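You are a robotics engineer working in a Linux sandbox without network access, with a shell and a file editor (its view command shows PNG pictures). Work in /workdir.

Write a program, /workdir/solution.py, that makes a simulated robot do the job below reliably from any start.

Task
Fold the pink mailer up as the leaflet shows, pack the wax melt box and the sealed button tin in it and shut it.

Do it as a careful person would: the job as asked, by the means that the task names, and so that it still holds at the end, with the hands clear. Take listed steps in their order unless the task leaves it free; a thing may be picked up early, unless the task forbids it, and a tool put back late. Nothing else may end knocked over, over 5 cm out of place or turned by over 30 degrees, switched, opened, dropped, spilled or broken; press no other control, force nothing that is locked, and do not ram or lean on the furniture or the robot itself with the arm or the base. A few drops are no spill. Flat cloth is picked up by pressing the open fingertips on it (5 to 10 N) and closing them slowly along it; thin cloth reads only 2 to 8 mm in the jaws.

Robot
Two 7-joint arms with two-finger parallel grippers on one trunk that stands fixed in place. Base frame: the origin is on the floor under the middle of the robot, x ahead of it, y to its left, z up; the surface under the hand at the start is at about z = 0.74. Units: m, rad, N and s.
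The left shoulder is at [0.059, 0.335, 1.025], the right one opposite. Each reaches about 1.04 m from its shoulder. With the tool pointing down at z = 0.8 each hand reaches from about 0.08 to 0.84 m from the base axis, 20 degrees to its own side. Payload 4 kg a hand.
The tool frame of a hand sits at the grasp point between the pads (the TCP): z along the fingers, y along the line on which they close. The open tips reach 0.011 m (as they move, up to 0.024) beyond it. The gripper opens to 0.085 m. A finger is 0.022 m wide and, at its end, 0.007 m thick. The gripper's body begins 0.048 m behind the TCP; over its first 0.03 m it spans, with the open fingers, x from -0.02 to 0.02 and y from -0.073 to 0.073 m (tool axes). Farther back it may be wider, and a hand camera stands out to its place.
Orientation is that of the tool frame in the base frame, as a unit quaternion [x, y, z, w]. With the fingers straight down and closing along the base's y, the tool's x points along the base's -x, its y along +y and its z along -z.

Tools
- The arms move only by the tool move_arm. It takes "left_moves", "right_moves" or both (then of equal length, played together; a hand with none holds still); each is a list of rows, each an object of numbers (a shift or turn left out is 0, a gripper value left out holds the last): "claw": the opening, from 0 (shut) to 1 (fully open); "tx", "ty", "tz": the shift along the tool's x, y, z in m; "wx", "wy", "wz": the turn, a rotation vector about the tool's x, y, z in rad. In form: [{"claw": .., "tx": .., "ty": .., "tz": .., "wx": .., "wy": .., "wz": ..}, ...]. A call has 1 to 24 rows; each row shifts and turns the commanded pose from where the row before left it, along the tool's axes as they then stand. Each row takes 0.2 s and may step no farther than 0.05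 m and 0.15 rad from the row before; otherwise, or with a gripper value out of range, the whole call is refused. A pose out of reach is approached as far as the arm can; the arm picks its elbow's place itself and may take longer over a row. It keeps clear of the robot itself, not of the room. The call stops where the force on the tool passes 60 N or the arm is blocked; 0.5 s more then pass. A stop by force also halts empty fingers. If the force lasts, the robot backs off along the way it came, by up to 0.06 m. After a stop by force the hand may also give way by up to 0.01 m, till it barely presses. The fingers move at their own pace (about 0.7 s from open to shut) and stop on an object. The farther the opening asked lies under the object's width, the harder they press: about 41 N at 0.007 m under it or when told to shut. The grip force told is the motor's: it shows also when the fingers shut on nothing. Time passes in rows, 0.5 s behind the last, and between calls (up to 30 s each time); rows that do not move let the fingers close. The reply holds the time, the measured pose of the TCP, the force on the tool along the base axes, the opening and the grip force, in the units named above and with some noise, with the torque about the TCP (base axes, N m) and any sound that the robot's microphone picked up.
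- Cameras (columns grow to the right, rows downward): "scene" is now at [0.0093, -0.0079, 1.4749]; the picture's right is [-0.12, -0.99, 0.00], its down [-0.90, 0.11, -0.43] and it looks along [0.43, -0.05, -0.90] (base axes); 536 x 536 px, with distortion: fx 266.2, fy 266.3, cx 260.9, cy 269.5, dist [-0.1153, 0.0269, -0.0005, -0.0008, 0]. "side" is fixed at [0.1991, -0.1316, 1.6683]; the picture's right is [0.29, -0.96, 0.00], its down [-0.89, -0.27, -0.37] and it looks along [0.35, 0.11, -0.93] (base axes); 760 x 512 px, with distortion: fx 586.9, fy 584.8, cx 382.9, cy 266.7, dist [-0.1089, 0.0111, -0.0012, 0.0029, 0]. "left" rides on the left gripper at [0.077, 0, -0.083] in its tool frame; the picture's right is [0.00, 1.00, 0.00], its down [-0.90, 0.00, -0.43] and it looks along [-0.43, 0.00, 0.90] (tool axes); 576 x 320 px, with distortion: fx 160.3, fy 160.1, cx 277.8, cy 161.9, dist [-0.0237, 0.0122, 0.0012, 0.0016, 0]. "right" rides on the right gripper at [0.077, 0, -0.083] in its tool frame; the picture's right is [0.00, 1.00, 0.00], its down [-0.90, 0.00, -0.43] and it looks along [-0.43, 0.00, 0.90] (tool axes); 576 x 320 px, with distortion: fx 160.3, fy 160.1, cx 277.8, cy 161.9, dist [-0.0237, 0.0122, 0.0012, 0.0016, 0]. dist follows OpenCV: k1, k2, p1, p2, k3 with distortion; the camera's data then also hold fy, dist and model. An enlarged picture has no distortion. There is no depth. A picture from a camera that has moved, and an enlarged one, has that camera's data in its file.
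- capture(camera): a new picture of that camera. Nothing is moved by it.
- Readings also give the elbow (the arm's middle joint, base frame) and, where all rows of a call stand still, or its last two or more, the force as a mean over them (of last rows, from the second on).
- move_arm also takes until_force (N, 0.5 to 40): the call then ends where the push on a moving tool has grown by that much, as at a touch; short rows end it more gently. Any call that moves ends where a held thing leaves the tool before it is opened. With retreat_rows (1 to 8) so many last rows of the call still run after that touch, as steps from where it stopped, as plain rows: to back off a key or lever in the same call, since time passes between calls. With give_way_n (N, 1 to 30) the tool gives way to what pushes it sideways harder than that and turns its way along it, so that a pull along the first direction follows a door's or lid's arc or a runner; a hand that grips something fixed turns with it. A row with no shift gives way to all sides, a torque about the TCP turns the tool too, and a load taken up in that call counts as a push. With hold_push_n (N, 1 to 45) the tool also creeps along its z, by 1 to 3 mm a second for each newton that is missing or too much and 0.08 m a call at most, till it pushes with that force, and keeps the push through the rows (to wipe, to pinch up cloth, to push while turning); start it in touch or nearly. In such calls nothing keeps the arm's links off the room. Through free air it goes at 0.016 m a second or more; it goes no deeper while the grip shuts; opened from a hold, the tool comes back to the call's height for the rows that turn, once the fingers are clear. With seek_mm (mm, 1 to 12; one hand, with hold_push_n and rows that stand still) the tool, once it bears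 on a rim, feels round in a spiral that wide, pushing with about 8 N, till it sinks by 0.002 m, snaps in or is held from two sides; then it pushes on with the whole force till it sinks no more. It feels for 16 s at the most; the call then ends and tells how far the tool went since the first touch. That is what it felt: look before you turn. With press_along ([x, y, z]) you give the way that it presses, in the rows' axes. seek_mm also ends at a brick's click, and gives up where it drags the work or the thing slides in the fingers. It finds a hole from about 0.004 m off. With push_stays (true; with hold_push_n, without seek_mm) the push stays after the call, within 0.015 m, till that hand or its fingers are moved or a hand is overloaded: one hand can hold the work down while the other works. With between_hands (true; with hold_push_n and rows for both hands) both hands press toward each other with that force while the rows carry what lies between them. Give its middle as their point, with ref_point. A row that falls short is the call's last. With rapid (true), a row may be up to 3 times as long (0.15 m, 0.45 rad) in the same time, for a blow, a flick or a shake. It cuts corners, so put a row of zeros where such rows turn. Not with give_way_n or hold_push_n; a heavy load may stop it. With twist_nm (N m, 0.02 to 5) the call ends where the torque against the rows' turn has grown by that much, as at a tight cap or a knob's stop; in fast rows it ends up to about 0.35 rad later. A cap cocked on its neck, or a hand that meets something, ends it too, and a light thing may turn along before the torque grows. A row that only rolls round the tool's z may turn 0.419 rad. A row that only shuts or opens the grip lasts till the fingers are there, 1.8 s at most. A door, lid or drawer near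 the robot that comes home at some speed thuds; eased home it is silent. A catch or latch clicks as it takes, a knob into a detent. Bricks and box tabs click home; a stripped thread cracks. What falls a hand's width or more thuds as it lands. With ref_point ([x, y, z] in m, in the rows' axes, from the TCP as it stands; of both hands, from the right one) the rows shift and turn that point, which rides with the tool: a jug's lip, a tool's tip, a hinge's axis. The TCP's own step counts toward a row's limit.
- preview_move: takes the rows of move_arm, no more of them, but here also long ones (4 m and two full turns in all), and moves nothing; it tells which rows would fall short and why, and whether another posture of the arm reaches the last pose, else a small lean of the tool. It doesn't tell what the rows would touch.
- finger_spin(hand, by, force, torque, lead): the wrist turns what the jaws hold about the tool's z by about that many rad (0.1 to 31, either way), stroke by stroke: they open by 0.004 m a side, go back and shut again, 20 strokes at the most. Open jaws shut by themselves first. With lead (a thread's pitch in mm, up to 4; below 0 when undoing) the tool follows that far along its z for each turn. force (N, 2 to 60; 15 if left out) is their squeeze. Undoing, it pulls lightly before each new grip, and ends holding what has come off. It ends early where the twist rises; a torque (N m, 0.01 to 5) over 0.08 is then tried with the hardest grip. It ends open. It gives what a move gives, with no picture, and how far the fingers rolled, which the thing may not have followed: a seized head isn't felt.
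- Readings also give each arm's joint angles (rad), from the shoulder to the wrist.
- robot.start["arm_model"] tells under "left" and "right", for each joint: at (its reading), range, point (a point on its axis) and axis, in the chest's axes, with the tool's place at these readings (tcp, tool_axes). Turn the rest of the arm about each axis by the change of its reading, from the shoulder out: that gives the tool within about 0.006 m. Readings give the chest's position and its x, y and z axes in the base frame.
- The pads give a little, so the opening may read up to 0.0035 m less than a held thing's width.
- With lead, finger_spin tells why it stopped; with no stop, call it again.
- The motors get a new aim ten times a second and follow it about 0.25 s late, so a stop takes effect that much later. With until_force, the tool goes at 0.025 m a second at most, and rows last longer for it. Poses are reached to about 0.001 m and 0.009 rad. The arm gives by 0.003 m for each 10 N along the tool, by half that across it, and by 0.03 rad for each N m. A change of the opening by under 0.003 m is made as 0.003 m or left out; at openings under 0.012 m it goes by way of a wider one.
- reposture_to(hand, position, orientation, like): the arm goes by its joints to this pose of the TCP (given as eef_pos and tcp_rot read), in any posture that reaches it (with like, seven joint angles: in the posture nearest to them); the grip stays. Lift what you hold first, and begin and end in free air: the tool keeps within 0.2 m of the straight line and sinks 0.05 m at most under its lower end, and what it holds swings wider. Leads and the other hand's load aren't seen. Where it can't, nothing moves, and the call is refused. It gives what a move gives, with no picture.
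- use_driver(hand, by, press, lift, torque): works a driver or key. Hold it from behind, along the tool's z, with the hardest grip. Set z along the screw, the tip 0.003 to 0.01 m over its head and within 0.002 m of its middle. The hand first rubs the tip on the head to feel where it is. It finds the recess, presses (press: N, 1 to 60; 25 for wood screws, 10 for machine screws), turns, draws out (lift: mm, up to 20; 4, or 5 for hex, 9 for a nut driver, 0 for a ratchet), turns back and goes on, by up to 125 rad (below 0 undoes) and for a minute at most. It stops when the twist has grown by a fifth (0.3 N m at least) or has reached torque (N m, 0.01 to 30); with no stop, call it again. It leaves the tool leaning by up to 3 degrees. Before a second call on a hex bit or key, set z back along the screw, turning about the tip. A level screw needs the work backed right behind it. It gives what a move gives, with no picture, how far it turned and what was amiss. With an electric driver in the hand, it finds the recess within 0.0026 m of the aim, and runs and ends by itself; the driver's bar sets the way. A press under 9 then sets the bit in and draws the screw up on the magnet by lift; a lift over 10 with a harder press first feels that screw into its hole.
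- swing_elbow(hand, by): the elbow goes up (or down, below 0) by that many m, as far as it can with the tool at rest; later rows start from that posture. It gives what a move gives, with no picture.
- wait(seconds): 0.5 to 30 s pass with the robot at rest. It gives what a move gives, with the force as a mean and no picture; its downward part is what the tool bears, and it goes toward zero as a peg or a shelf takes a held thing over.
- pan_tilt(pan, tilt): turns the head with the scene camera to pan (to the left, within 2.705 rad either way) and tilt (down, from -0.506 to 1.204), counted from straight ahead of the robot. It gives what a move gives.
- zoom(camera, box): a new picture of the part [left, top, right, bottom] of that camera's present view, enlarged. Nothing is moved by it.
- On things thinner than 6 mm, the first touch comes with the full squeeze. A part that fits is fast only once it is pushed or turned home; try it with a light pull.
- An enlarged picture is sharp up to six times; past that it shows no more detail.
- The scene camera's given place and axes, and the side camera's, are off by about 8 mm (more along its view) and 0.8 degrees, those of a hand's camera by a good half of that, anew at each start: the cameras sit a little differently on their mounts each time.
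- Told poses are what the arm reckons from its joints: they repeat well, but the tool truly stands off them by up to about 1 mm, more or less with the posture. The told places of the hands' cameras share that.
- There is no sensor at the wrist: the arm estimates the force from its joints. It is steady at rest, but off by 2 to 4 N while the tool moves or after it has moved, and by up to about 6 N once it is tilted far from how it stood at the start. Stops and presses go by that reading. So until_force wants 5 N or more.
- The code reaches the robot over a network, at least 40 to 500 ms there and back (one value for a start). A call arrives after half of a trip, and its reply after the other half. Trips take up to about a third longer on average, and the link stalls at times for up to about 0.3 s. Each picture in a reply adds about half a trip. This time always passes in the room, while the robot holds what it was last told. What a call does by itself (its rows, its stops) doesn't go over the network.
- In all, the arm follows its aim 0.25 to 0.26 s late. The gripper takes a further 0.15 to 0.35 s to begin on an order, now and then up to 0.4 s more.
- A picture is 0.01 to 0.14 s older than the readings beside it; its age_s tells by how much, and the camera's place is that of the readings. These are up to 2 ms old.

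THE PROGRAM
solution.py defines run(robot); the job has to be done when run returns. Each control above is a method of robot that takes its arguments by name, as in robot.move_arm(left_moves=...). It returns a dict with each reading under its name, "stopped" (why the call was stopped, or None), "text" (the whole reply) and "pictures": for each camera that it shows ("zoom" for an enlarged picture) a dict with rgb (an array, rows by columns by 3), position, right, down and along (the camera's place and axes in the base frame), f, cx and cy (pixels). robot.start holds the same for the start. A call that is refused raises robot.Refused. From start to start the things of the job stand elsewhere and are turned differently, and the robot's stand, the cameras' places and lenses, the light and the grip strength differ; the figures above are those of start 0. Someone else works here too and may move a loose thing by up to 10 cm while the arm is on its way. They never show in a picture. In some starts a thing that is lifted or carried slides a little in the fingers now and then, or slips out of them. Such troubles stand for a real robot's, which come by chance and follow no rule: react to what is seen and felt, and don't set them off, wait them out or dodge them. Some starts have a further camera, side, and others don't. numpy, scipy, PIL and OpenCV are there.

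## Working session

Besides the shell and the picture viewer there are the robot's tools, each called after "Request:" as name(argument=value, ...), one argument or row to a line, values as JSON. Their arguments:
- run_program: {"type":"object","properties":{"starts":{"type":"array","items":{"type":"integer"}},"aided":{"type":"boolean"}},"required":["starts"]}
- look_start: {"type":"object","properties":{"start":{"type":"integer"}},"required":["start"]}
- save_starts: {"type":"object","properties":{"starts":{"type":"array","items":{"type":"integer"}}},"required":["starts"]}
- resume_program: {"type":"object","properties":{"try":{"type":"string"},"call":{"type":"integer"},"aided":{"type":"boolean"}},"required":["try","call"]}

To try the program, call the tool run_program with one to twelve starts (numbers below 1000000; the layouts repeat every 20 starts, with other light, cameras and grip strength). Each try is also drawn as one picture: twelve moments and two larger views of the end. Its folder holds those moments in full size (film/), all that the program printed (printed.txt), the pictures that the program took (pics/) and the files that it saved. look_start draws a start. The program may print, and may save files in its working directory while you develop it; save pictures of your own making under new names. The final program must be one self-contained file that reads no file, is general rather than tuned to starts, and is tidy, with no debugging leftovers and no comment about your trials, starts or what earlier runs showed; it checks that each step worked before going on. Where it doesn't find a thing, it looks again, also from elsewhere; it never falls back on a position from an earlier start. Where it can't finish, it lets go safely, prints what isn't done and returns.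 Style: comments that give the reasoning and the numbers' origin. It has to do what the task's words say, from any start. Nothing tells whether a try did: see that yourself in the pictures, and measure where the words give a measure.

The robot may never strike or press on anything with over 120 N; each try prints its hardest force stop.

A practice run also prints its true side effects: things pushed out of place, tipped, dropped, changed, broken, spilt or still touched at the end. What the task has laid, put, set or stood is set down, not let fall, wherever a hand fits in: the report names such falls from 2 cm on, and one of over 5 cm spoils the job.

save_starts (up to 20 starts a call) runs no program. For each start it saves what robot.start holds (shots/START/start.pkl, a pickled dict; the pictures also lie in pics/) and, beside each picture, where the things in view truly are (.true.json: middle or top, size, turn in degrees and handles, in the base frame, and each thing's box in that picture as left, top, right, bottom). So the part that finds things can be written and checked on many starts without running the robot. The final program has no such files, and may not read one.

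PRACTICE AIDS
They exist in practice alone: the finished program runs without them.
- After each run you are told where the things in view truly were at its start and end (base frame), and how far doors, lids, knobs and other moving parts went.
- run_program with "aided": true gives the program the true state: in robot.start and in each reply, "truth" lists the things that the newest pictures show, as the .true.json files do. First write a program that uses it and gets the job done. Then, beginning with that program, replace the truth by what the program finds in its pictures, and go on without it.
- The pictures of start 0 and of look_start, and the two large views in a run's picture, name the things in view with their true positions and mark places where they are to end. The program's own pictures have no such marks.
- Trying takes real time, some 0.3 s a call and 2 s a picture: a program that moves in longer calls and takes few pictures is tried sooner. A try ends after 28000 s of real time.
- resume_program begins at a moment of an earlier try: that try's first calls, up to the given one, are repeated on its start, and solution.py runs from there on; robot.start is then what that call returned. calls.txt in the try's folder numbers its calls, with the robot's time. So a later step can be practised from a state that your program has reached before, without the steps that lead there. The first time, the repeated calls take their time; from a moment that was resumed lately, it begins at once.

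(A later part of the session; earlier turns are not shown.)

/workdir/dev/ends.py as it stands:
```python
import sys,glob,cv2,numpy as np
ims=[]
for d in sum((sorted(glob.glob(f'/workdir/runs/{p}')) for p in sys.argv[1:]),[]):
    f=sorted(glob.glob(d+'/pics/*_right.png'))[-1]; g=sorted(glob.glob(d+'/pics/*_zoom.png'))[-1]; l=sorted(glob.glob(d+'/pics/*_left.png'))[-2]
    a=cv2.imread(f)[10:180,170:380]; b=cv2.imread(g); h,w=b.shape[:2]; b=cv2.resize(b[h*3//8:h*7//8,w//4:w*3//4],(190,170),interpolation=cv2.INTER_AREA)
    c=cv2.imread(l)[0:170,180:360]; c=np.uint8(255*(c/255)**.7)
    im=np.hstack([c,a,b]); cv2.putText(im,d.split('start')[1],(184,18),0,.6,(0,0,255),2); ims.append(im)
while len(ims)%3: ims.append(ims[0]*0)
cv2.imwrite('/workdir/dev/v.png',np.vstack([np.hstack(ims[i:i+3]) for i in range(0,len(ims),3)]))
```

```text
truly, parts that move: pink mailer left front ear turns from 90 (shut) to 0 (open) degrees: -0 at the start, -4.7 to 168.1 on the way, 89.5 at the end; pink mailer front wall turns from 90 (shut) to 0 (open) degrees: 0 at the start, 0 to 137.1 on the way, 89.2 at the end; pink mailer left outer wall turns from 90 (shut) to 0 (open) degrees: -0 at the start, -0 to 90.4 on the way, 89.6 at the end; pink mailer left wall top turns from 90 (shut) to 0 (open) degrees: 0 at the start, 0 to 99.3 on the way, 92.8 at the end; pink mailer left inner wall turns from 90 (shut) to 0 (open) degrees: 0 at the start, 0 to 102.3 on the way, 86.6 at the end; pink mailer right lid wing turns from 90 (shut) to 0 (open) degrees: 0 at the start, -4 to 172 on the way, 92.1 at the end; pink mailer right back ear turns from 90 (shut) to 0 (open) degrees: 0 at the start, -72.2 to 170.9 on the way, 89.5 at the end; pink mailer right front ear turns from 90 (shut) to 0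 (open) degrees: -0 at the start, -4.7 to 166.4 on the way, 89.5 at the end
pack the wax melt box: it slipped out of the fingers
The mailer is folded, packed and shut.

start 70610: the program ran to its end; ended at 671 s after 329 calls; force stops 0; side effects: none; picture: runs/086_start70610/film.png
truly, at the start (base frame, m): pink mailer middle [0.393, 0.003, 0.741], turned -94.0 degrees; wax melt box middle [0.561, 0.257, 0.748], turned 96.0 degrees; pink mailer inside top [0.397, 0.003, 0.743], turned -94.0 degrees; sealed button tin middle [0.651, -0.192, 0.748], turned -8.0 degrees; pink mailer right lid wing middle [0.554, -0.113, 0.741], turned to 0.0 degrees (shut 90.0, open 0.0); corrugated card layer middle [0.595, 0.462, 0.754], turned -90.0 degrees; pink mailer right back ear middle [0.469, -0.115, 0.741], turned to 0.0 degrees (shut 90.0, open 0.0); blue daisy blotter middle [0.512, 0.462, 0.754], turned -90.0 degrees; pink mailer right inner wall middle [0.381, -0.194, 0.741], turned to 0.0 degrees (shut 90.0, open 0.0); ribbed drying rack middle [0.47, 0.462, 0.746], turned -90.0 degrees; pink mailer right wall top middle [0.383, -0.159, 0.741], turned to 0.0 degrees (shut 90.0, open 0.0); corrugated card layer middle [0.429, 0.462, 0.754], turned -90.0 degrees; pink mailer right outer wall middle [0.385, -0.123, 0.741], turned to -0.0 degrees (shut 90.0, open 0.0); pink mailer left inner wall middle [0.406, 0.2, 0.741], turned to 0.0 degrees (shut 90.0, open 0.0); pink mailer left lid wing middle [0.568, 0.098, 0.741], turned to 0.0 degrees (shut 90.0, open 0.0); pink mailer left back ear middle [0.484, 0.11, 0.741], turned to 0.0 degrees (shut 90.0, open 0.0)
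truly, at the end (base frame, m): pink mailer middle [0.452, 0.0, 0.741], turned -90.0 degrees; wax melt box middle [0.453, 0.04, 0.751], turned 1.0 degrees; pink mailer inside top [0.456, 0.0, 0.743], turned -90.0 degrees; sealed button tin middle [0.453, -0.02, 0.751], turned 9.0 degrees; pink viola blotter middle [0.346, 0.462, 0.754], turned -90.0 degrees; corrugated card layer middle [0.429, 0.462, 0.754], turned -90.0 degrees; ribbed drying rack middle [0.47, 0.462, 0.746], turned -90.0 degrees; blue daisy blotter middle [0.512, 0.462, 0.754], turned -90.0 degrees; corrugated card layer middle [0.595, 0.462, 0.754], turned -90.0 degrees; brass v letter middle [0.59, -0.477, 0.754], turned -90.0 degrees; pink mailer left wall top middle [0.452, 0.091, 0.806], turned to 92.0 degrees (shut 90.0, open 0.0); pink mailer right wall top middle [0.453, -0.09, 0.806], turned to 92.9 degrees (shut 90.0, open 0.0); brass k letter middle [0.59, -0.527, 0.754], turned -90.0 degrees; pink mailer left front ear middle [0.422, 0.09, 0.773], turned to 89.5 degrees (shut 90.0, open 0.0); pink mailer left outer wall middle [0.452, 0.094, 0.774], turned to 89.6 degrees (shut 90.0, open 0.0); pink mailer right front ear middle [0.423, -0.09, 0.773], turned to 89.5 degrees (shut 90.0, open 0.0)
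truly, parts that move: pink mailer right lid wing turns from 90 (shut) to 0 (open) degrees: 0 at the start, -5.5 to 172 on the way, 90.7 at the end; pink mailer right back ear turns from 90 (shut) to 0 (open) degrees: 0 at the start, -69.5 to 170.3 on the way, 89.5 at the end; pink mailer right inner wall turns from 90 (shut) to 0 (open) degrees: 0 at the start, 0 to 99.6 on the way, 86.4 at the end; pink mailer right wall top turns from 90 (shut) to 0 (open) degrees: 0 at the start, 0 to 99.5 on the way, 92.9 at the end; pink mailer right outer wall turns from 90 (shut) to 0 (open) degrees: -0 at the start, -0 to 90.4 on the way, 89.6 at the end; pink mailer left inner wall turns from 90 (shut) to 0 (open) degrees: 0 at the start, 0 to 99.2 on the way, 87.4 at the end; pink mailer left lid wing turns from 90 (shut) to 0 (open) degrees: 0 at the start, 0 to 172 on the way, 93 at the end; pink mailer left back ear turns from 90 (shut) to 0 (open) degrees: 0 at the start, -38.1 to 170 on the way, 89.5 at the end
The mailer is folded, packed and shut.

start 70711: the program ran to its end; ended at 734 s after 326 calls; force stops 0; side effects: none; picture: runs/086_start70711/film.png
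truly, at the start (base frame, m): pink mailer middle [0.416, 0.026, 0.741], turned -70.0 degrees; wax melt box middle [0.667, 0.277, 0.748], turned 98.0 degrees; pink mailer inside top [0.42, 0.028, 0.743], turned -70.0 degrees; sealed button tin middle [0.635, -0.232, 0.748], turned -180.0 degrees; pink mailer right inner wall middle [0.482, -0.159, 0.741], turned to 0.0 degrees (shut 90.0, open 0.0); pink mailer left lid wing middle [0.539, 0.183, 0.741], turned to 0.0 degrees (shut 90.0, open 0.0); pink mailer left back ear middle [0.457, 0.161, 0.741], turned to 0.0 degrees (shut 90.0, open 0.0); pink mailer right wall top middle [0.47, -0.126, 0.741], turned to 0.0 degrees (shut 90.0, open 0.0); pink mailer right outer wall middle [0.458, -0.092, 0.741], turned to -0.0 degrees (shut 90.0, open 0.0); pink mailer lid middle [0.575, 0.083, 0.741], turned to -0.0 degrees (shut 90.0, open 0.0); pink mailer back wall middle [0.496, 0.055, 0.741], turned to -0.0 degrees (shut 90.0, open 0.0); pink mailer left outer wall middle [0.374, 0.145, 0.741], turned to -0.0 degrees (shut 90.0, open 0.0); pink mailer left wall top middle [0.362, 0.179, 0.741], turned to 0.0 degrees (shut 90.0, open 0.0); pink mailer right front ear middle [0.375, -0.108, 0.741], turned to -0.0 degrees (shut 90.0, open 0.0); pink mailer left inner wall middle [0.35, 0.212, 0.741], turned to 0.0 degrees (shut 90.0, open 0.0); pink mailer right back ear middle [0.533, -0.052, 0.741], turned to 0.0 degrees (shut 90.0, open 0.0)
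truly, at the end (base frame, m): pink mailer middle [0.453, 0.001, 0.741], turned -90.0 degrees; wax melt box middle [0.455, 0.041, 0.751], turned 1.0 degrees; pink mailer inside top [0.457, 0.001, 0.743], turned -90.0 degrees; sealed button tin middle [0.453, -0.019, 0.751], turned -160.0 degrees; pink viola blotter middle [0.346, 0.462, 0.754], turned -90.0 degrees; corrugated card layer middle [0.429, 0.462, 0.754], turned -90.0 degrees; ribbed drying rack middle [0.471, 0.462, 0.746], turned -90.0 degrees; blue daisy blotter middle [0.512, 0.462, 0.754], turned -90.0 degrees; brass v letter middle [0.59, -0.477, 0.754], turned -90.0 degrees; corrugated card layer middle [0.595, 0.462, 0.754], turned -90.0 degrees; pink mailer left wall top middle [0.453, 0.091, 0.806], turned to 92.9 degrees (shut 90.0, open 0.0); pink mailer right wall top middle [0.454, -0.089, 0.806], turned to 92.9 degrees (shut 90.0, open 0.0); brass k letter middle [0.59, -0.527, 0.754], turned -90.0 degrees; pink mailer left front ear middle [0.423, 0.091, 0.773], turned to 89.5 degrees (shut 90.0, open 0.0); pink mailer right front ear middle [0.424, -0.089, 0.773], turned to 89.5 degrees (shut 90.0, open 0.0); pink mailer left outer wall middle [0.453, 0.095, 0.774], turned to 89.6 degrees (shut 90.0, open 0.0)
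truly, parts that move: pink mailer right inner wall turns from 90 (shut) to 0 (open) degrees: 0 at the start, 0 to 108.6 on the way, 86.5 at the end; pink mailer left lid wing turns from 90 (shut) to 0 (open) degrees: 0 at the start, 0 to 172 on the way, 92 at the end; pink mailer left back ear turns from 90 (shut) to 0 (open) degrees: 0 at the start, -37.2 to 168.1 on the way, 89.5 at the end; pink mailer right wall top turns from 90 (shut) to 0 (open) degrees: 0 at the start, 0 to 99.4 on the way, 92.9 at the end; pink mailer right outer wall turns from 90 (shut) to 0 (open) degrees: -0 at the start, -0 to 90.4 on the way, 89.6 at the end; pink mailer lid turns from 90 (shut) to 0 (open) degrees: -0 at the start, -57.9 to 91.4 on the way, 91.4 at the end; pink mailer back wall turns from 90 (shut) to 0 (open) degrees: -0 at the start, -0.4 to 159.2 on the way, 91.2 at the end; pink mailer left outer wall turns from 90 (shut) to 0 (open) degrees: -0 at the start, -0.9 to 90.4 on the way, 89.6 at the end
The mailer is folded, packed and shut.

start 70814: the program ran to its end; ended at 727 s after 320 calls; force stops 0; side effects: none; picture: runs/086_start70814/film.png
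truly, at the start (base frame, m): pink mailer middle [0.467, 0.028, 0.741], turned -98.0 degrees; wax melt box middle [0.659, 0.204, 0.748], turned 14.0 degrees; pink mailer inside top [0.471, 0.027, 0.743], turned -98.0 degrees; sealed button tin middle [0.675, -0.217, 0.748], turned 119.0 degrees; pink mailer left inner wall middle [0.493, 0.223, 0.741], turned to 0.0 degrees (shut 90.0, open 0.0); pink mailer left wall top middle [0.489, 0.188, 0.741], turned to 0.0 degrees (shut 90.0, open 0.0); pink mailer left outer wall middle [0.484, 0.152, 0.741], turned to -0.0 degrees (shut 90.0, open 0.0); pink mailer left back ear middle [0.565, 0.129, 0.741], turned to 0.0 degrees (shut 90.0, open 0.0); pink mailer left front ear middle [0.399, 0.151, 0.741], turned to -0.0 degrees (shut 90.0, open 0.0); brass k letter middle [0.64, -0.577, 0.754], turned -90.0 degrees; brass v letter middle [0.64, -0.527, 0.754], turned -90.0 degrees; pink mailer left lid wing middle [0.648, 0.11, 0.741], turned to 0.0 degrees (shut 90.0, open 0.0); corrugated card layer middle [0.479, 0.412, 0.754], turned -90.0 degrees; blue daisy blotter middle [0.562, 0.412, 0.754], turned -90.0 degrees; pink mailer back wall middle [0.552, 0.016, 0.741], turned to -0.0 degrees (shut 90.0, open 0.0); ribbed drying rack middle [0.521, 0.412, 0.746], turned -90.0 degrees
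truly, at the end (base frame, m): pink mailer middle [0.453, 0.003, 0.741], turned -90.0 degrees; wax melt box middle [0.453, 0.044, 0.751], turned 1.0 degrees; pink mailer inside top [0.457, 0.003, 0.743], turned -90.0 degrees; sealed button tin middle [0.454, -0.017, 0.751], turned 138.0 degrees; pink viola blotter middle [0.396, 0.412, 0.754], turned -90.0 degrees; corrugated card layer middle [0.479, 0.412, 0.754], turned -90.0 degrees; ribbed drying rack middle [0.521, 0.412, 0.746], turned -90.0 degrees; blue daisy blotter middle [0.562, 0.412, 0.754], turned -90.0 degrees; pink mailer left wall top middle [0.453, 0.093, 0.806], turned to 93.0 degrees (shut 90.0, open 0.0); pink mailer right wall top middle [0.454, -0.087, 0.806], turned to 91.8 degrees (shut 90.0, open 0.0); corrugated card layer middle [0.645, 0.412, 0.754], turned -90.0 degrees; pink mailer left front ear middle [0.423, 0.093, 0.773], turned to 89.5 degrees (shut 90.0, open 0.0); pink mailer left outer wall middle [0.453, 0.096, 0.774], turned to 89.6 degrees (shut 90.0, open 0.0); pink mailer right front ear middle [0.424, -0.088, 0.773], turned to 89.5 degrees (shut 90.0, open 0.0); pink mailer right outer wall middle [0.454, -0.091, 0.774], turned to 89.6 degrees (shut 90.0, open 0.0); pink mailer left lid wing middle [0.454, 0.085, 0.78], turned to 90.3 degrees (shut 90.0, open 0.0)
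truly, parts that move: pink mailer left inner wall turns from 90 (shut) to 0 (open) degrees: 0 at the start, 0 to 109.6 on the way, 86.4 at the end; pink mailer left wall top turns from 90 (shut) to 0 (open) degrees: 0 at the start, 0 to 99.2 on the way, 93 at the end; pink mailer left outer wall turns from 90 (shut) to 0 (open) degrees: -0 at the start, -0.2 to 90.4 on the way, 89.6 at the end; pink mailer left back ear turns from 90 (shut) to 0 (open) degrees: 0 at the start, -38.9 to 167 on the way, 89.5 at the end; pink mailer left front ear turns from 90 (shut) to 0 (open) degrees: -0 at the start, -4.2 to 171 on the way, 89.5 at the end; pink mailer left lid wing turns from 90 (shut) to 0 (open) degrees: 0 at the start, 0 to 172 on the way, 90.3 at the end; pink mailer back wall turns from 90 (shut) to 0 (open) degrees: -0 at the start, -0.5 to 160 on the way, 91.2 at the end; pink mailer right inner wall turns from 90 (shut) to 0 (open) degrees: 0 at the start, 0 to 110.3 on the way, 87.6 at the end
The mailer is folded, packed and shut.

start 70915: the program ran to its end; ended at 685 s after 329 calls; force stops 0; side effects: none; picture: runs/086_start70915/film.png
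truly, at the start (base frame, m): pink mailer middle [0.528, 0.031, 0.741], turned -115.0 degrees; wax melt box middle [0.72, 0.203, 0.748], turned -75.0 degrees; pink mailer inside top [0.532, 0.03, 0.743], turned -115.0 degrees; sealed button tin middle [0.621, -0.288, 0.748], turned 56.0 degrees; pink mailer right inner wall middle [0.444, -0.147, 0.741], turned to 0.0 degrees (shut 90.0, open 0.0); pink mailer right wall top middle [0.459, -0.115, 0.741], turned to 0.0 degrees (shut 90.0, open 0.0); pink mailer right back ear middle [0.556, -0.106, 0.741], turned to 0.0 degrees (shut 90.0, open 0.0); pink mailer right outer wall middle [0.475, -0.083, 0.741], turned to -0.0 degrees (shut 90.0, open 0.0); pink mailer right lid wing middle [0.635, -0.136, 0.741], turned to 0.0 degrees (shut 90.0, open 0.0); pink mailer left front ear middle [0.5, 0.169, 0.741], turned to -0.0 degrees (shut 90.0, open 0.0); corrugated card layer middle [0.479, 0.362, 0.754], turned -90.0 degrees; pink mailer left wall top middle [0.597, 0.178, 0.741], turned to 0.0 degrees (shut 90.0, open 0.0); blue daisy blotter middle [0.562, 0.362, 0.754], turned -90.0 degrees; pink mailer left inner wall middle [0.612, 0.21, 0.741], turned to 0.0 degrees (shut 90.0, open 0.0); ribbed drying rack middle [0.521, 0.362, 0.746], turned -90.0 degrees; pink mailer left outer wall middle [0.582, 0.145, 0.741], turned to -0.0 degrees (shut 90.0, open 0.0)
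truly, at the end (base frame, m): pink mailer middle [0.456, 0.001, 0.741], turned -90.0 degrees; wax melt box middle [0.457, 0.044, 0.751], turned -179.0 degrees; pink mailer inside top [0.46, 0.001, 0.743], turned -90.0 degrees; sealed button tin middle [0.458, -0.016, 0.751], turned 81.0 degrees; pink viola blotter middle [0.396, 0.362, 0.754], turned -90.0 degrees; corrugated card layer middle [0.479, 0.362, 0.754], turned -90.0 degrees; ribbed drying rack middle [0.521, 0.362, 0.746], turned -90.0 degrees; blue daisy blotter middle [0.562, 0.362, 0.754], turned -90.0 degrees; pink mailer left wall top middle [0.455, 0.092, 0.806], turned to 92.9 degrees (shut 90.0, open 0.0); pink mailer right wall top middle [0.456, -0.089, 0.806], turned to 91.7 degrees (shut 90.0, open 0.0); flower press base middle [0.542, 0.57, 0.772], turned -90.0 degrees; corrugated card layer middle [0.645, 0.362, 0.754], turned -90.0 degrees; pink mailer left front ear middle [0.426, 0.091, 0.773], turned to 89.5 degrees (shut 90.0, open 0.0); pink mailer left outer wall middle [0.455, 0.095, 0.774], turned to 89.6 degrees (shut 90.0, open 0.0); pink mailer right front ear middle [0.426, -0.089, 0.773], turned to 89.5 degrees (shut 90.0, open 0.0); pink mailer right outer wall middle [0.456, -0.092, 0.774], turned to 89.6 degrees (shut 90.0, open 0.0)
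truly, parts that move: pink mailer right inner wall turns from 90 (shut) to 0 (open) degrees: 0 at the start, 0 to 108.1 on the way, 87.7 at the end; pink mailer right wall top turns from 90 (shut) to 0 (open) degrees: 0 at the start, 0 to 99.3 on the way, 91.7 at the end; pink mailer right back ear turns from 90 (shut) to 0 (open) degrees: 0 at the start, -73.4 to 169.3 on the way, 89.5 at the end; pink mailer right outer wall turns from 90 (shut) to 0 (open) degrees: -0 at the start, -0 to 90.4 on the way, 89.6 at the end; pink mailer right lid wing turns from 90 (shut) to 0 (open) degrees: 0 at the start, -4.9 to 172 on the way, 91.4 at the end; pink mailer left front ear turns from 90 (shut) to 0 (open) degrees: -0 at the start, -3 to 165.9 on the way, 89.5 at the end; pink mailer left wall top turns from 90 (shut) to 0 (open) degrees: 0 at the start, 0 to 99.4 on the way, 92.9 at the end; pink mailer left inner wall turns from 90 (shut) to 0 (open) degrees: 0 at the start, 0 to 99.4 on the way, 86.4 at the end
The mailer is folded, packed and shut.

start 71018: the program ran to its end; ended at 763 s after 352 calls; force stops 0; side effects: none; picture: runs/086_start71018/film.png
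truly, at the start (base frame, m): pink mailer middle [0.457, 0.015, 0.741], turned -83.0 degrees; wax melt box middle [0.66, 0.242, 0.748], turned -19.0 degrees; pink mailer inside top [0.461, 0.015, 0.743], turned -83.0 degrees; sealed button tin middle [0.617, -0.223, 0.748], turned -36.0 degrees; pink mailer right inner wall middle [0.482, -0.181, 0.741], turned to 0.0 degrees (shut 90.0, open 0.0); blue daisy blotter middle [0.512, 0.412, 0.754], turned -90.0 degrees; pink mailer right wall top middle [0.477, -0.146, 0.741], turned to 0.0 degrees (shut 90.0, open 0.0); corrugated card layer middle [0.595, 0.412, 0.754], turned -90.0 degrees; pink mailer right outer wall middle [0.473, -0.11, 0.741], turned to -0.0 degrees (shut 90.0, open 0.0); ribbed drying rack middle [0.471, 0.412, 0.746], turned -90.0 degrees; corrugated card layer middle [0.429, 0.412, 0.754], turned -90.0 degrees; pink mailer right back ear middle [0.554, -0.087, 0.741], turned to 0.0 degrees (shut 90.0, open 0.0); pink mailer left inner wall middle [0.432, 0.21, 0.741], turned to 0.0 degrees (shut 90.0, open 0.0); pink mailer right front ear middle [0.388, -0.108, 0.741], turned to -0.0 degrees (shut 90.0, open 0.0); pink mailer left wall top middle [0.436, 0.175, 0.741], turned to 0.0 degrees (shut 90.0, open 0.0); pink mailer left back ear middle [0.525, 0.137, 0.741], turned to 0.0 degrees (shut 90.0, open 0.0)
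truly, at the end (base frame, m): pink mailer middle [0.446, -0.004, 0.741], turned -94.0 degrees; wax melt box middle [0.449, 0.039, 0.751], turned 177.0 degrees; pink mailer inside top [0.45, -0.004, 0.743], turned -94.0 degrees; sealed button tin middle [0.446, -0.021, 0.751], turned -21.0 degrees; corrugated card layer middle [0.429, 0.412, 0.754], turned -90.0 degrees; pink viola blotter middle [0.346, 0.412, 0.754], turned -90.0 degrees; ribbed drying rack middle [0.471, 0.412, 0.746], turned -90.0 degrees; blue daisy blotter middle [0.512, 0.412, 0.754], turned -90.0 degrees; corrugated card layer middle [0.595, 0.412, 0.754], turned -90.0 degrees; pink mailer right wall top middle [0.441, -0.094, 0.806], turned to 92.9 degrees (shut 90.0, open 0.0); brass v letter middle [0.59, -0.527, 0.754], turned -90.0 degrees; pink mailer left wall top middle [0.452, 0.086, 0.806], turned to 92.9 degrees (shut 90.0, open 0.0); flower press base middle [0.492, 0.62, 0.772], turned -90.0 degrees; pink mailer right outer wall middle [0.44, -0.097, 0.774], turned to 89.6 degrees (shut 90.0, open 0.0); brass wing nut middle [0.598, 0.548, 0.757], turned -90.0 degrees; pink mailer right front ear middle [0.411, -0.092, 0.773], turned to 89.5 degrees (shut 90.0, open 0.0)
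truly, parts that move: pink mailer right inner wall turns from 90 (shut) to 0 (open) degrees: 0 at the start, 0 to 109.9 on the way, 86.5 at the end; pink mailer right wall top turns from 90 (shut) to 0 (open) degrees: 0 at the start, 0 to 99.4 on the way, 92.9 at the end; pink mailer right outer wall turns from 90 (shut) to 0 (open) degrees: -0 at the start, -0 to 90.4 on the way, 89.6 at the end; pink mailer right back ear turns from 90 (shut) to 0 (open) degrees: 0 at the start, -72.1 to 166.5 on the way, 89.5 at the end; pink mailer left inner wall turns from 90 (shut) to 0 (open) degrees: 0 at the start, 0 to 100.3 on the way, 86.5 at the end; pink mailer right front ear turns from 90 (shut) to 0 (open) degrees: -0 at the start, -3.5 to 172 on the way, 89.5 at the end; pink mailer left wall top turns from 90 (shut) to 0 (open) degrees: 0 at the start, 0 to 99.3 on the way, 92.9 at the end; pink mailer left back ear turns from 90 (shut) to 0 (open) degrees: 0 at the start, -40 to 167.5 on the way, 89.5 at the end
shut the lid: the lid has not stayed shut
The mailer is folded, packed and shut.

start 71119: the program ran to its end; ended at 710 s after 345 calls; force stops 0; side effects: none; picture: runs/086_start71119/film.png
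truly, at the start (base frame, m): pink mailer middle [0.409, 0.027, 0.741], turned -87.0 degrees; wax melt box middle [0.651, 0.19, 0.748], turned -160.0 degrees; pink mailer inside top [0.413, 0.027, 0.743], turned -87.0 degrees; sealed button tin middle [0.527, -0.171, 0.748], turned -35.0 degrees; pink mailer right inner wall middle [0.42, -0.17, 0.741], turned to 0.0 degrees (shut 90.0, open 0.0); pink mailer right wall top middle [0.418, -0.135, 0.741], turned to 0.0 degrees (shut 90.0, open 0.0); pink mailer right back ear middle [0.499, -0.081, 0.741], turned to 0.0 degrees (shut 90.0, open 0.0); pink mailer right outer wall middle [0.416, -0.099, 0.741], turned to -0.0 degrees (shut 90.0, open 0.0); pink mailer right lid wing middle [0.583, -0.07, 0.741], turned to 0.0 degrees (shut 90.0, open 0.0); pink mailer left inner wall middle [0.398, 0.224, 0.741], turned to 0.0 degrees (shut 90.0, open 0.0); pink mailer right front ear middle [0.332, -0.09, 0.741], turned to -0.0 degrees (shut 90.0, open 0.0); pink mailer left wall top middle [0.4, 0.189, 0.741], turned to 0.0 degrees (shut 90.0, open 0.0); corrugated card layer middle [0.429, 0.412, 0.754], turned -90.0 degrees; blue daisy blotter middle [0.512, 0.412, 0.754], turned -90.0 degrees; pink mailer left back ear middle [0.486, 0.144, 0.741], turned to 0.0 degrees (shut 90.0, open 0.0); ribbed drying rack middle [0.471, 0.412, 0.746], turned -90.0 degrees
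truly, at the end (base frame, m): pink mailer middle [0.454, 0.0, 0.741], turned -89.0 degrees; wax melt box middle [0.454, 0.041, 0.751], turned -179.0 degrees; pink mailer inside top [0.458, 0.0, 0.743], turned -89.0 degrees; sealed button tin middle [0.454, -0.019, 0.751], turned -31.0 degrees; corrugated card layer middle [0.429, 0.412, 0.754], turned -90.0 degrees; pink viola blotter middle [0.346, 0.412, 0.754], turned -90.0 degrees; ribbed drying rack middle [0.471, 0.412, 0.746], turned -90.0 degrees; blue daisy blotter middle [0.512, 0.412, 0.754], turned -90.0 degrees; corrugated card layer middle [0.595, 0.412, 0.754], turned -90.0 degrees; pink mailer left wall top middle [0.453, 0.091, 0.806], turned to 91.7 degrees (shut 90.0, open 0.0); pink mailer right wall top middle [0.456, -0.09, 0.806], turned to 91.7 degrees (shut 90.0, open 0.0); brass v letter middle [0.59, -0.527, 0.754], turned -90.0 degrees; flower press base middle [0.492, 0.62, 0.772], turned -90.0 degrees; brass wing nut middle [0.598, 0.548, 0.757], turned -90.0 degrees; pink mailer right front ear middle [0.426, -0.09, 0.773], turned to 89.5 degrees (shut 90.0, open 0.0); pink mailer left front ear middle [0.423, 0.09, 0.773], turned to 89.5 degrees (shut 90.0, open 0.0)
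truly, parts that move: pink mailer right inner wall turns from 90 (shut) to 0 (open) degrees: 0 at the start, 0 to 111.6 on the way, 87.7 at the end; pink mailer right wall top turns from 90 (shut) to 0 (open) degrees: 0 at the start, 0 to 99.3 on the way, 91.7 at the end; pink mailer right back ear turns from 90 (shut) to 0 (open) degrees: 0 at the start, -70.9 to 169.4 on the way, 89.5 at the end; pink mailer right outer wall turns from 90 (shut) to 0 (open) degrees: -0 at the start, -0 to 90.4 on the way, 89.6 at the end; pink mailer right lid wing turns from 90 (shut) to 0 (open) degrees: 0 at the start, -5.4 to 172 on the way, 90.2 at the end; pink mailer left inner wall turns from 90 (shut) to 0 (open) degrees: 0 at the start, 0 to 114.6 on the way, 87.7 at the end; pink mailer right front ear turns from 90 (shut) to 0 (open) degrees: -0 at the start, -3.7 to 169.4 on the way, 89.5 at the end; pink mailer left wall top turns from 90 (shut) to 0 (open) degrees: 0 at the start, 0 to 99.1 on the way, 91.7 at the end
lay the blank out: the button tin has been moved
The mailer is folded, packed and shut.
```

```bash
cd /workdir && cmp solution.py dev/final_085.py && echo same && python3 dev/ends.py '086_*' '085_*' && ls runs/086_start71018/pics | grep png | tail -16 | tr '\n' ' '; echo; tail -60 runs/086_start71018/calls.txt | tr '\n' ';'
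```

```text
same
291_left.png 300_zoom.png 301_right.png 317_zoom.png 318_right.png 338_zoom.png 339_left.png 364_zoom.png 365_right.png 366_left.png 373_zoom.png 374_right.png 375_left.png 394_zoom.png 395_right.png 396_left.png 
293 621.1 s move_arm;294 621.3 s zoom;295 621.6 s capture;296 624.6 s move_arm;297 626.9 s reposture_to;298 632.1 s move_arm;299 633.8 s move_arm;300 635.2 s move_arm;301 636.5 s move_arm;302 637.9 s move_arm;303 639.8 s move_arm;304 648.8 s reposture_to;305 650.6 s reposture_to;306 655.4 s move_arm;307 660.9 s move_arm;308 664.3 s move_arm;309 665.3 s move_arm;310 667.0 s move_arm;311 669.6 s move_arm;312 671.0 s move_arm;313 674.7 s wait;314 677.1 s move_arm;315 680.9 s reposture_to;316 684.3 s reposture_to;317 687.1 s move_arm;318 687.3 s zoom;319 687.6 s capture;320 687.9 s capture;321 692.3 s move_arm;322 695.0 s reposture_to;323 697.6 s reposture_to;324 699.1 s move_arm;325 700.5 s move_arm;326 703.3 s move_arm;327 703.5 s zoom;328 703.8 s capture;329 704.1 s capture;330 708.4 s move_arm;331 710.9 s reposture_to;332 713.7 s reposture_to;333 715.5 s reposture_to;334 721.1 s move_arm;335 722.8 s move_arm;336 724.5 s reposture_to;337 728.8 s move_arm;338 730.5 s move_arm;339 731.5 s move_arm;340 733.9 s move_arm;341 735.4 s move_arm;342 739.0 s wait;343 742.2 s move_arm;344 746.2 s reposture_to;345 749.8 s reposture_to;346 752.6 s move_arm;347 752.8 s zoom;348 753.1 s capture;349 753.4 s capture;350 757.8 s move_arm;351 760.4 s reposture_to;352 763.1 s reposture_to;
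```

View /workdir/dev/v.png

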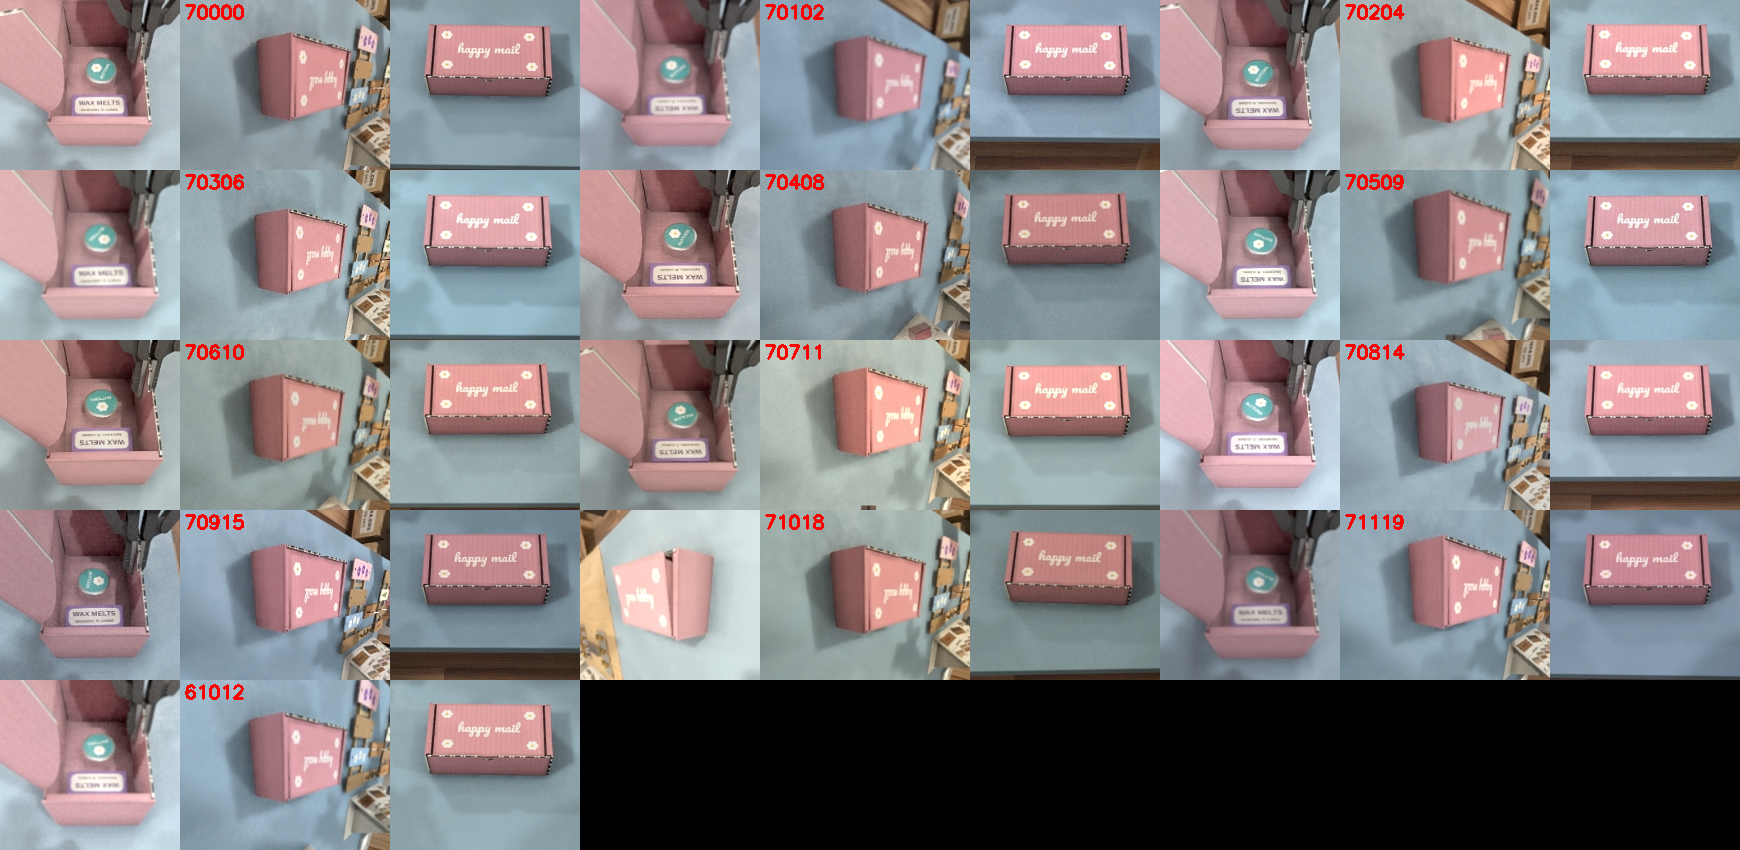

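```bash
cd /workdir && python3 - <<'E'
import cv2,numpy as np
d='/workdir/runs/086_start71018/pics/'
rows=[]
for z,r,l in (('364','365','366'),('394','395','396')):
    a=cv2.imread(d+z+'_zoom.png'); h,w=a.shape[:2]; a=cv2.resize(a[h*3//8:h*7//8,w//4:w*3//4],(480,420))
    ims=[a]+[cv2.resize(cv2.imread(d+k)[10:180,170:380],(520,420),interpolation=cv2.INTER_CUBIC) for k in (r+'_right.png',l+'_left.png')]
    im=np.hstack(ims); cv2.putText(im,z,(5,22),0,.8,(0,0,255),2); rows.append(im)
cv2.imwrite('dev/v2.png',np.vstack(rows))
E
```

```text
(no output)
```

View /workdir/dev/v2.png

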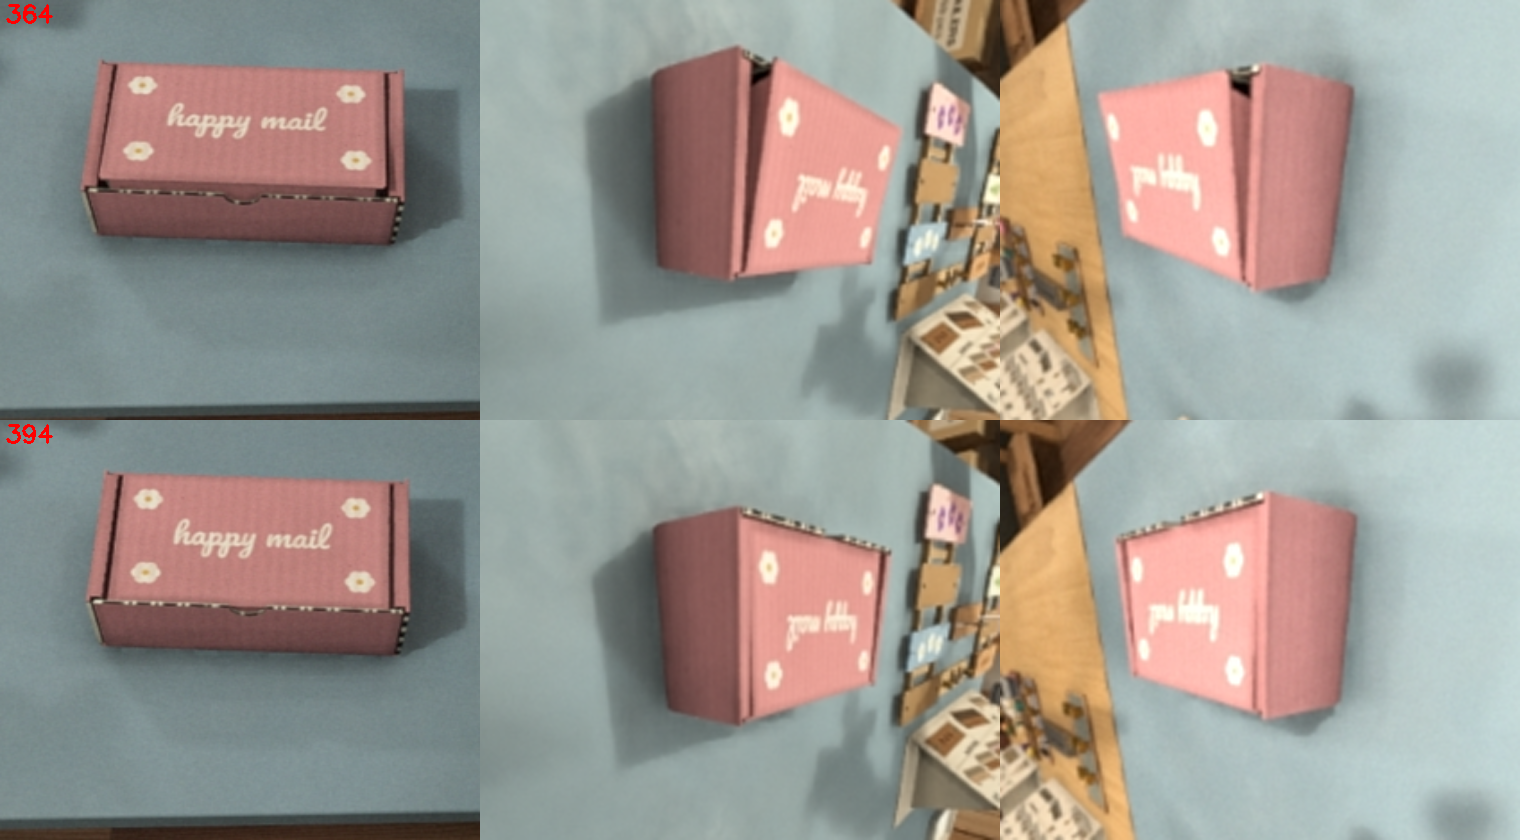

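```bash
cd /workdir && python3 - <<'E'
import cv2,numpy as np
def tile(f,lab):
    a=cv2.imread(f); h,w=a.shape[:2]; s=min(430/w,380/h); a=cv2.resize(a,None,fx=s,fy=s,interpolation=cv2.INTER_AREA)
    c=np.zeros((380,430,3),np.uint8); c[:a.shape[0],:a.shape[1]]=a[:380,:430]; cv2.putText(c,lab,(5,18),0,.6,(0,0,255),2); return c
d='runs/086_start71018/pics/'; e='runs/085_start61012/pics/'
r1=[tile(d+k+'.png','71018 '+k) for k in ('317_zoom','318_right','338_zoom','339_left')]
r2=[tile(e+k+'.png','61012 '+k) for k in ('095_zoom','121_zoom','124_zoom','125_right')]
cv2.imwrite('dev/v3.png',np.vstack([np.hstack(r1),np.hstack(r2)]))
E
```

```text
(no output)
```

View /workdir/dev/v3.png

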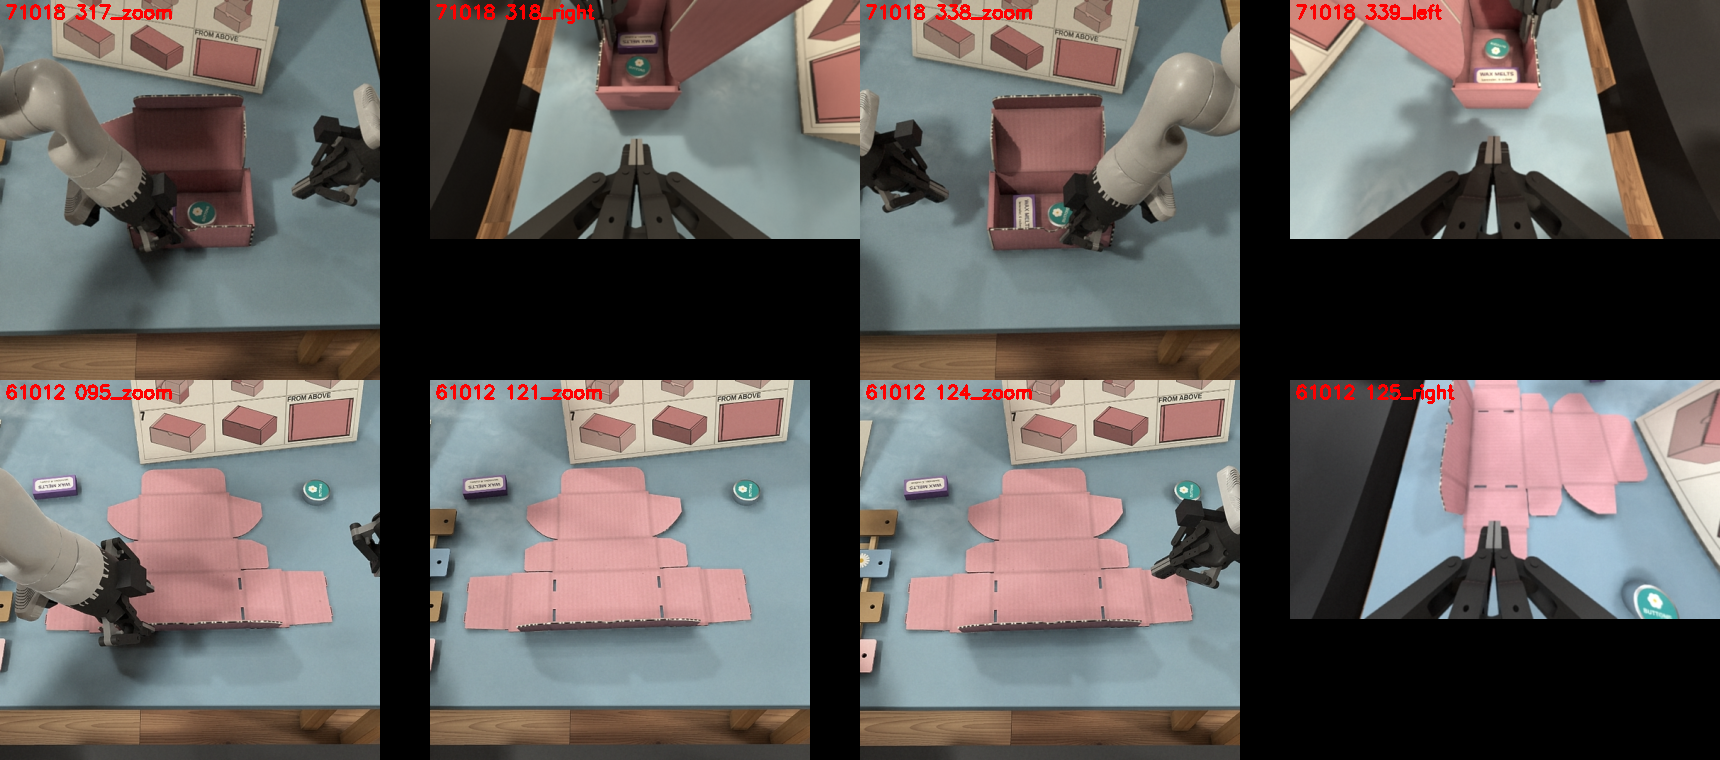

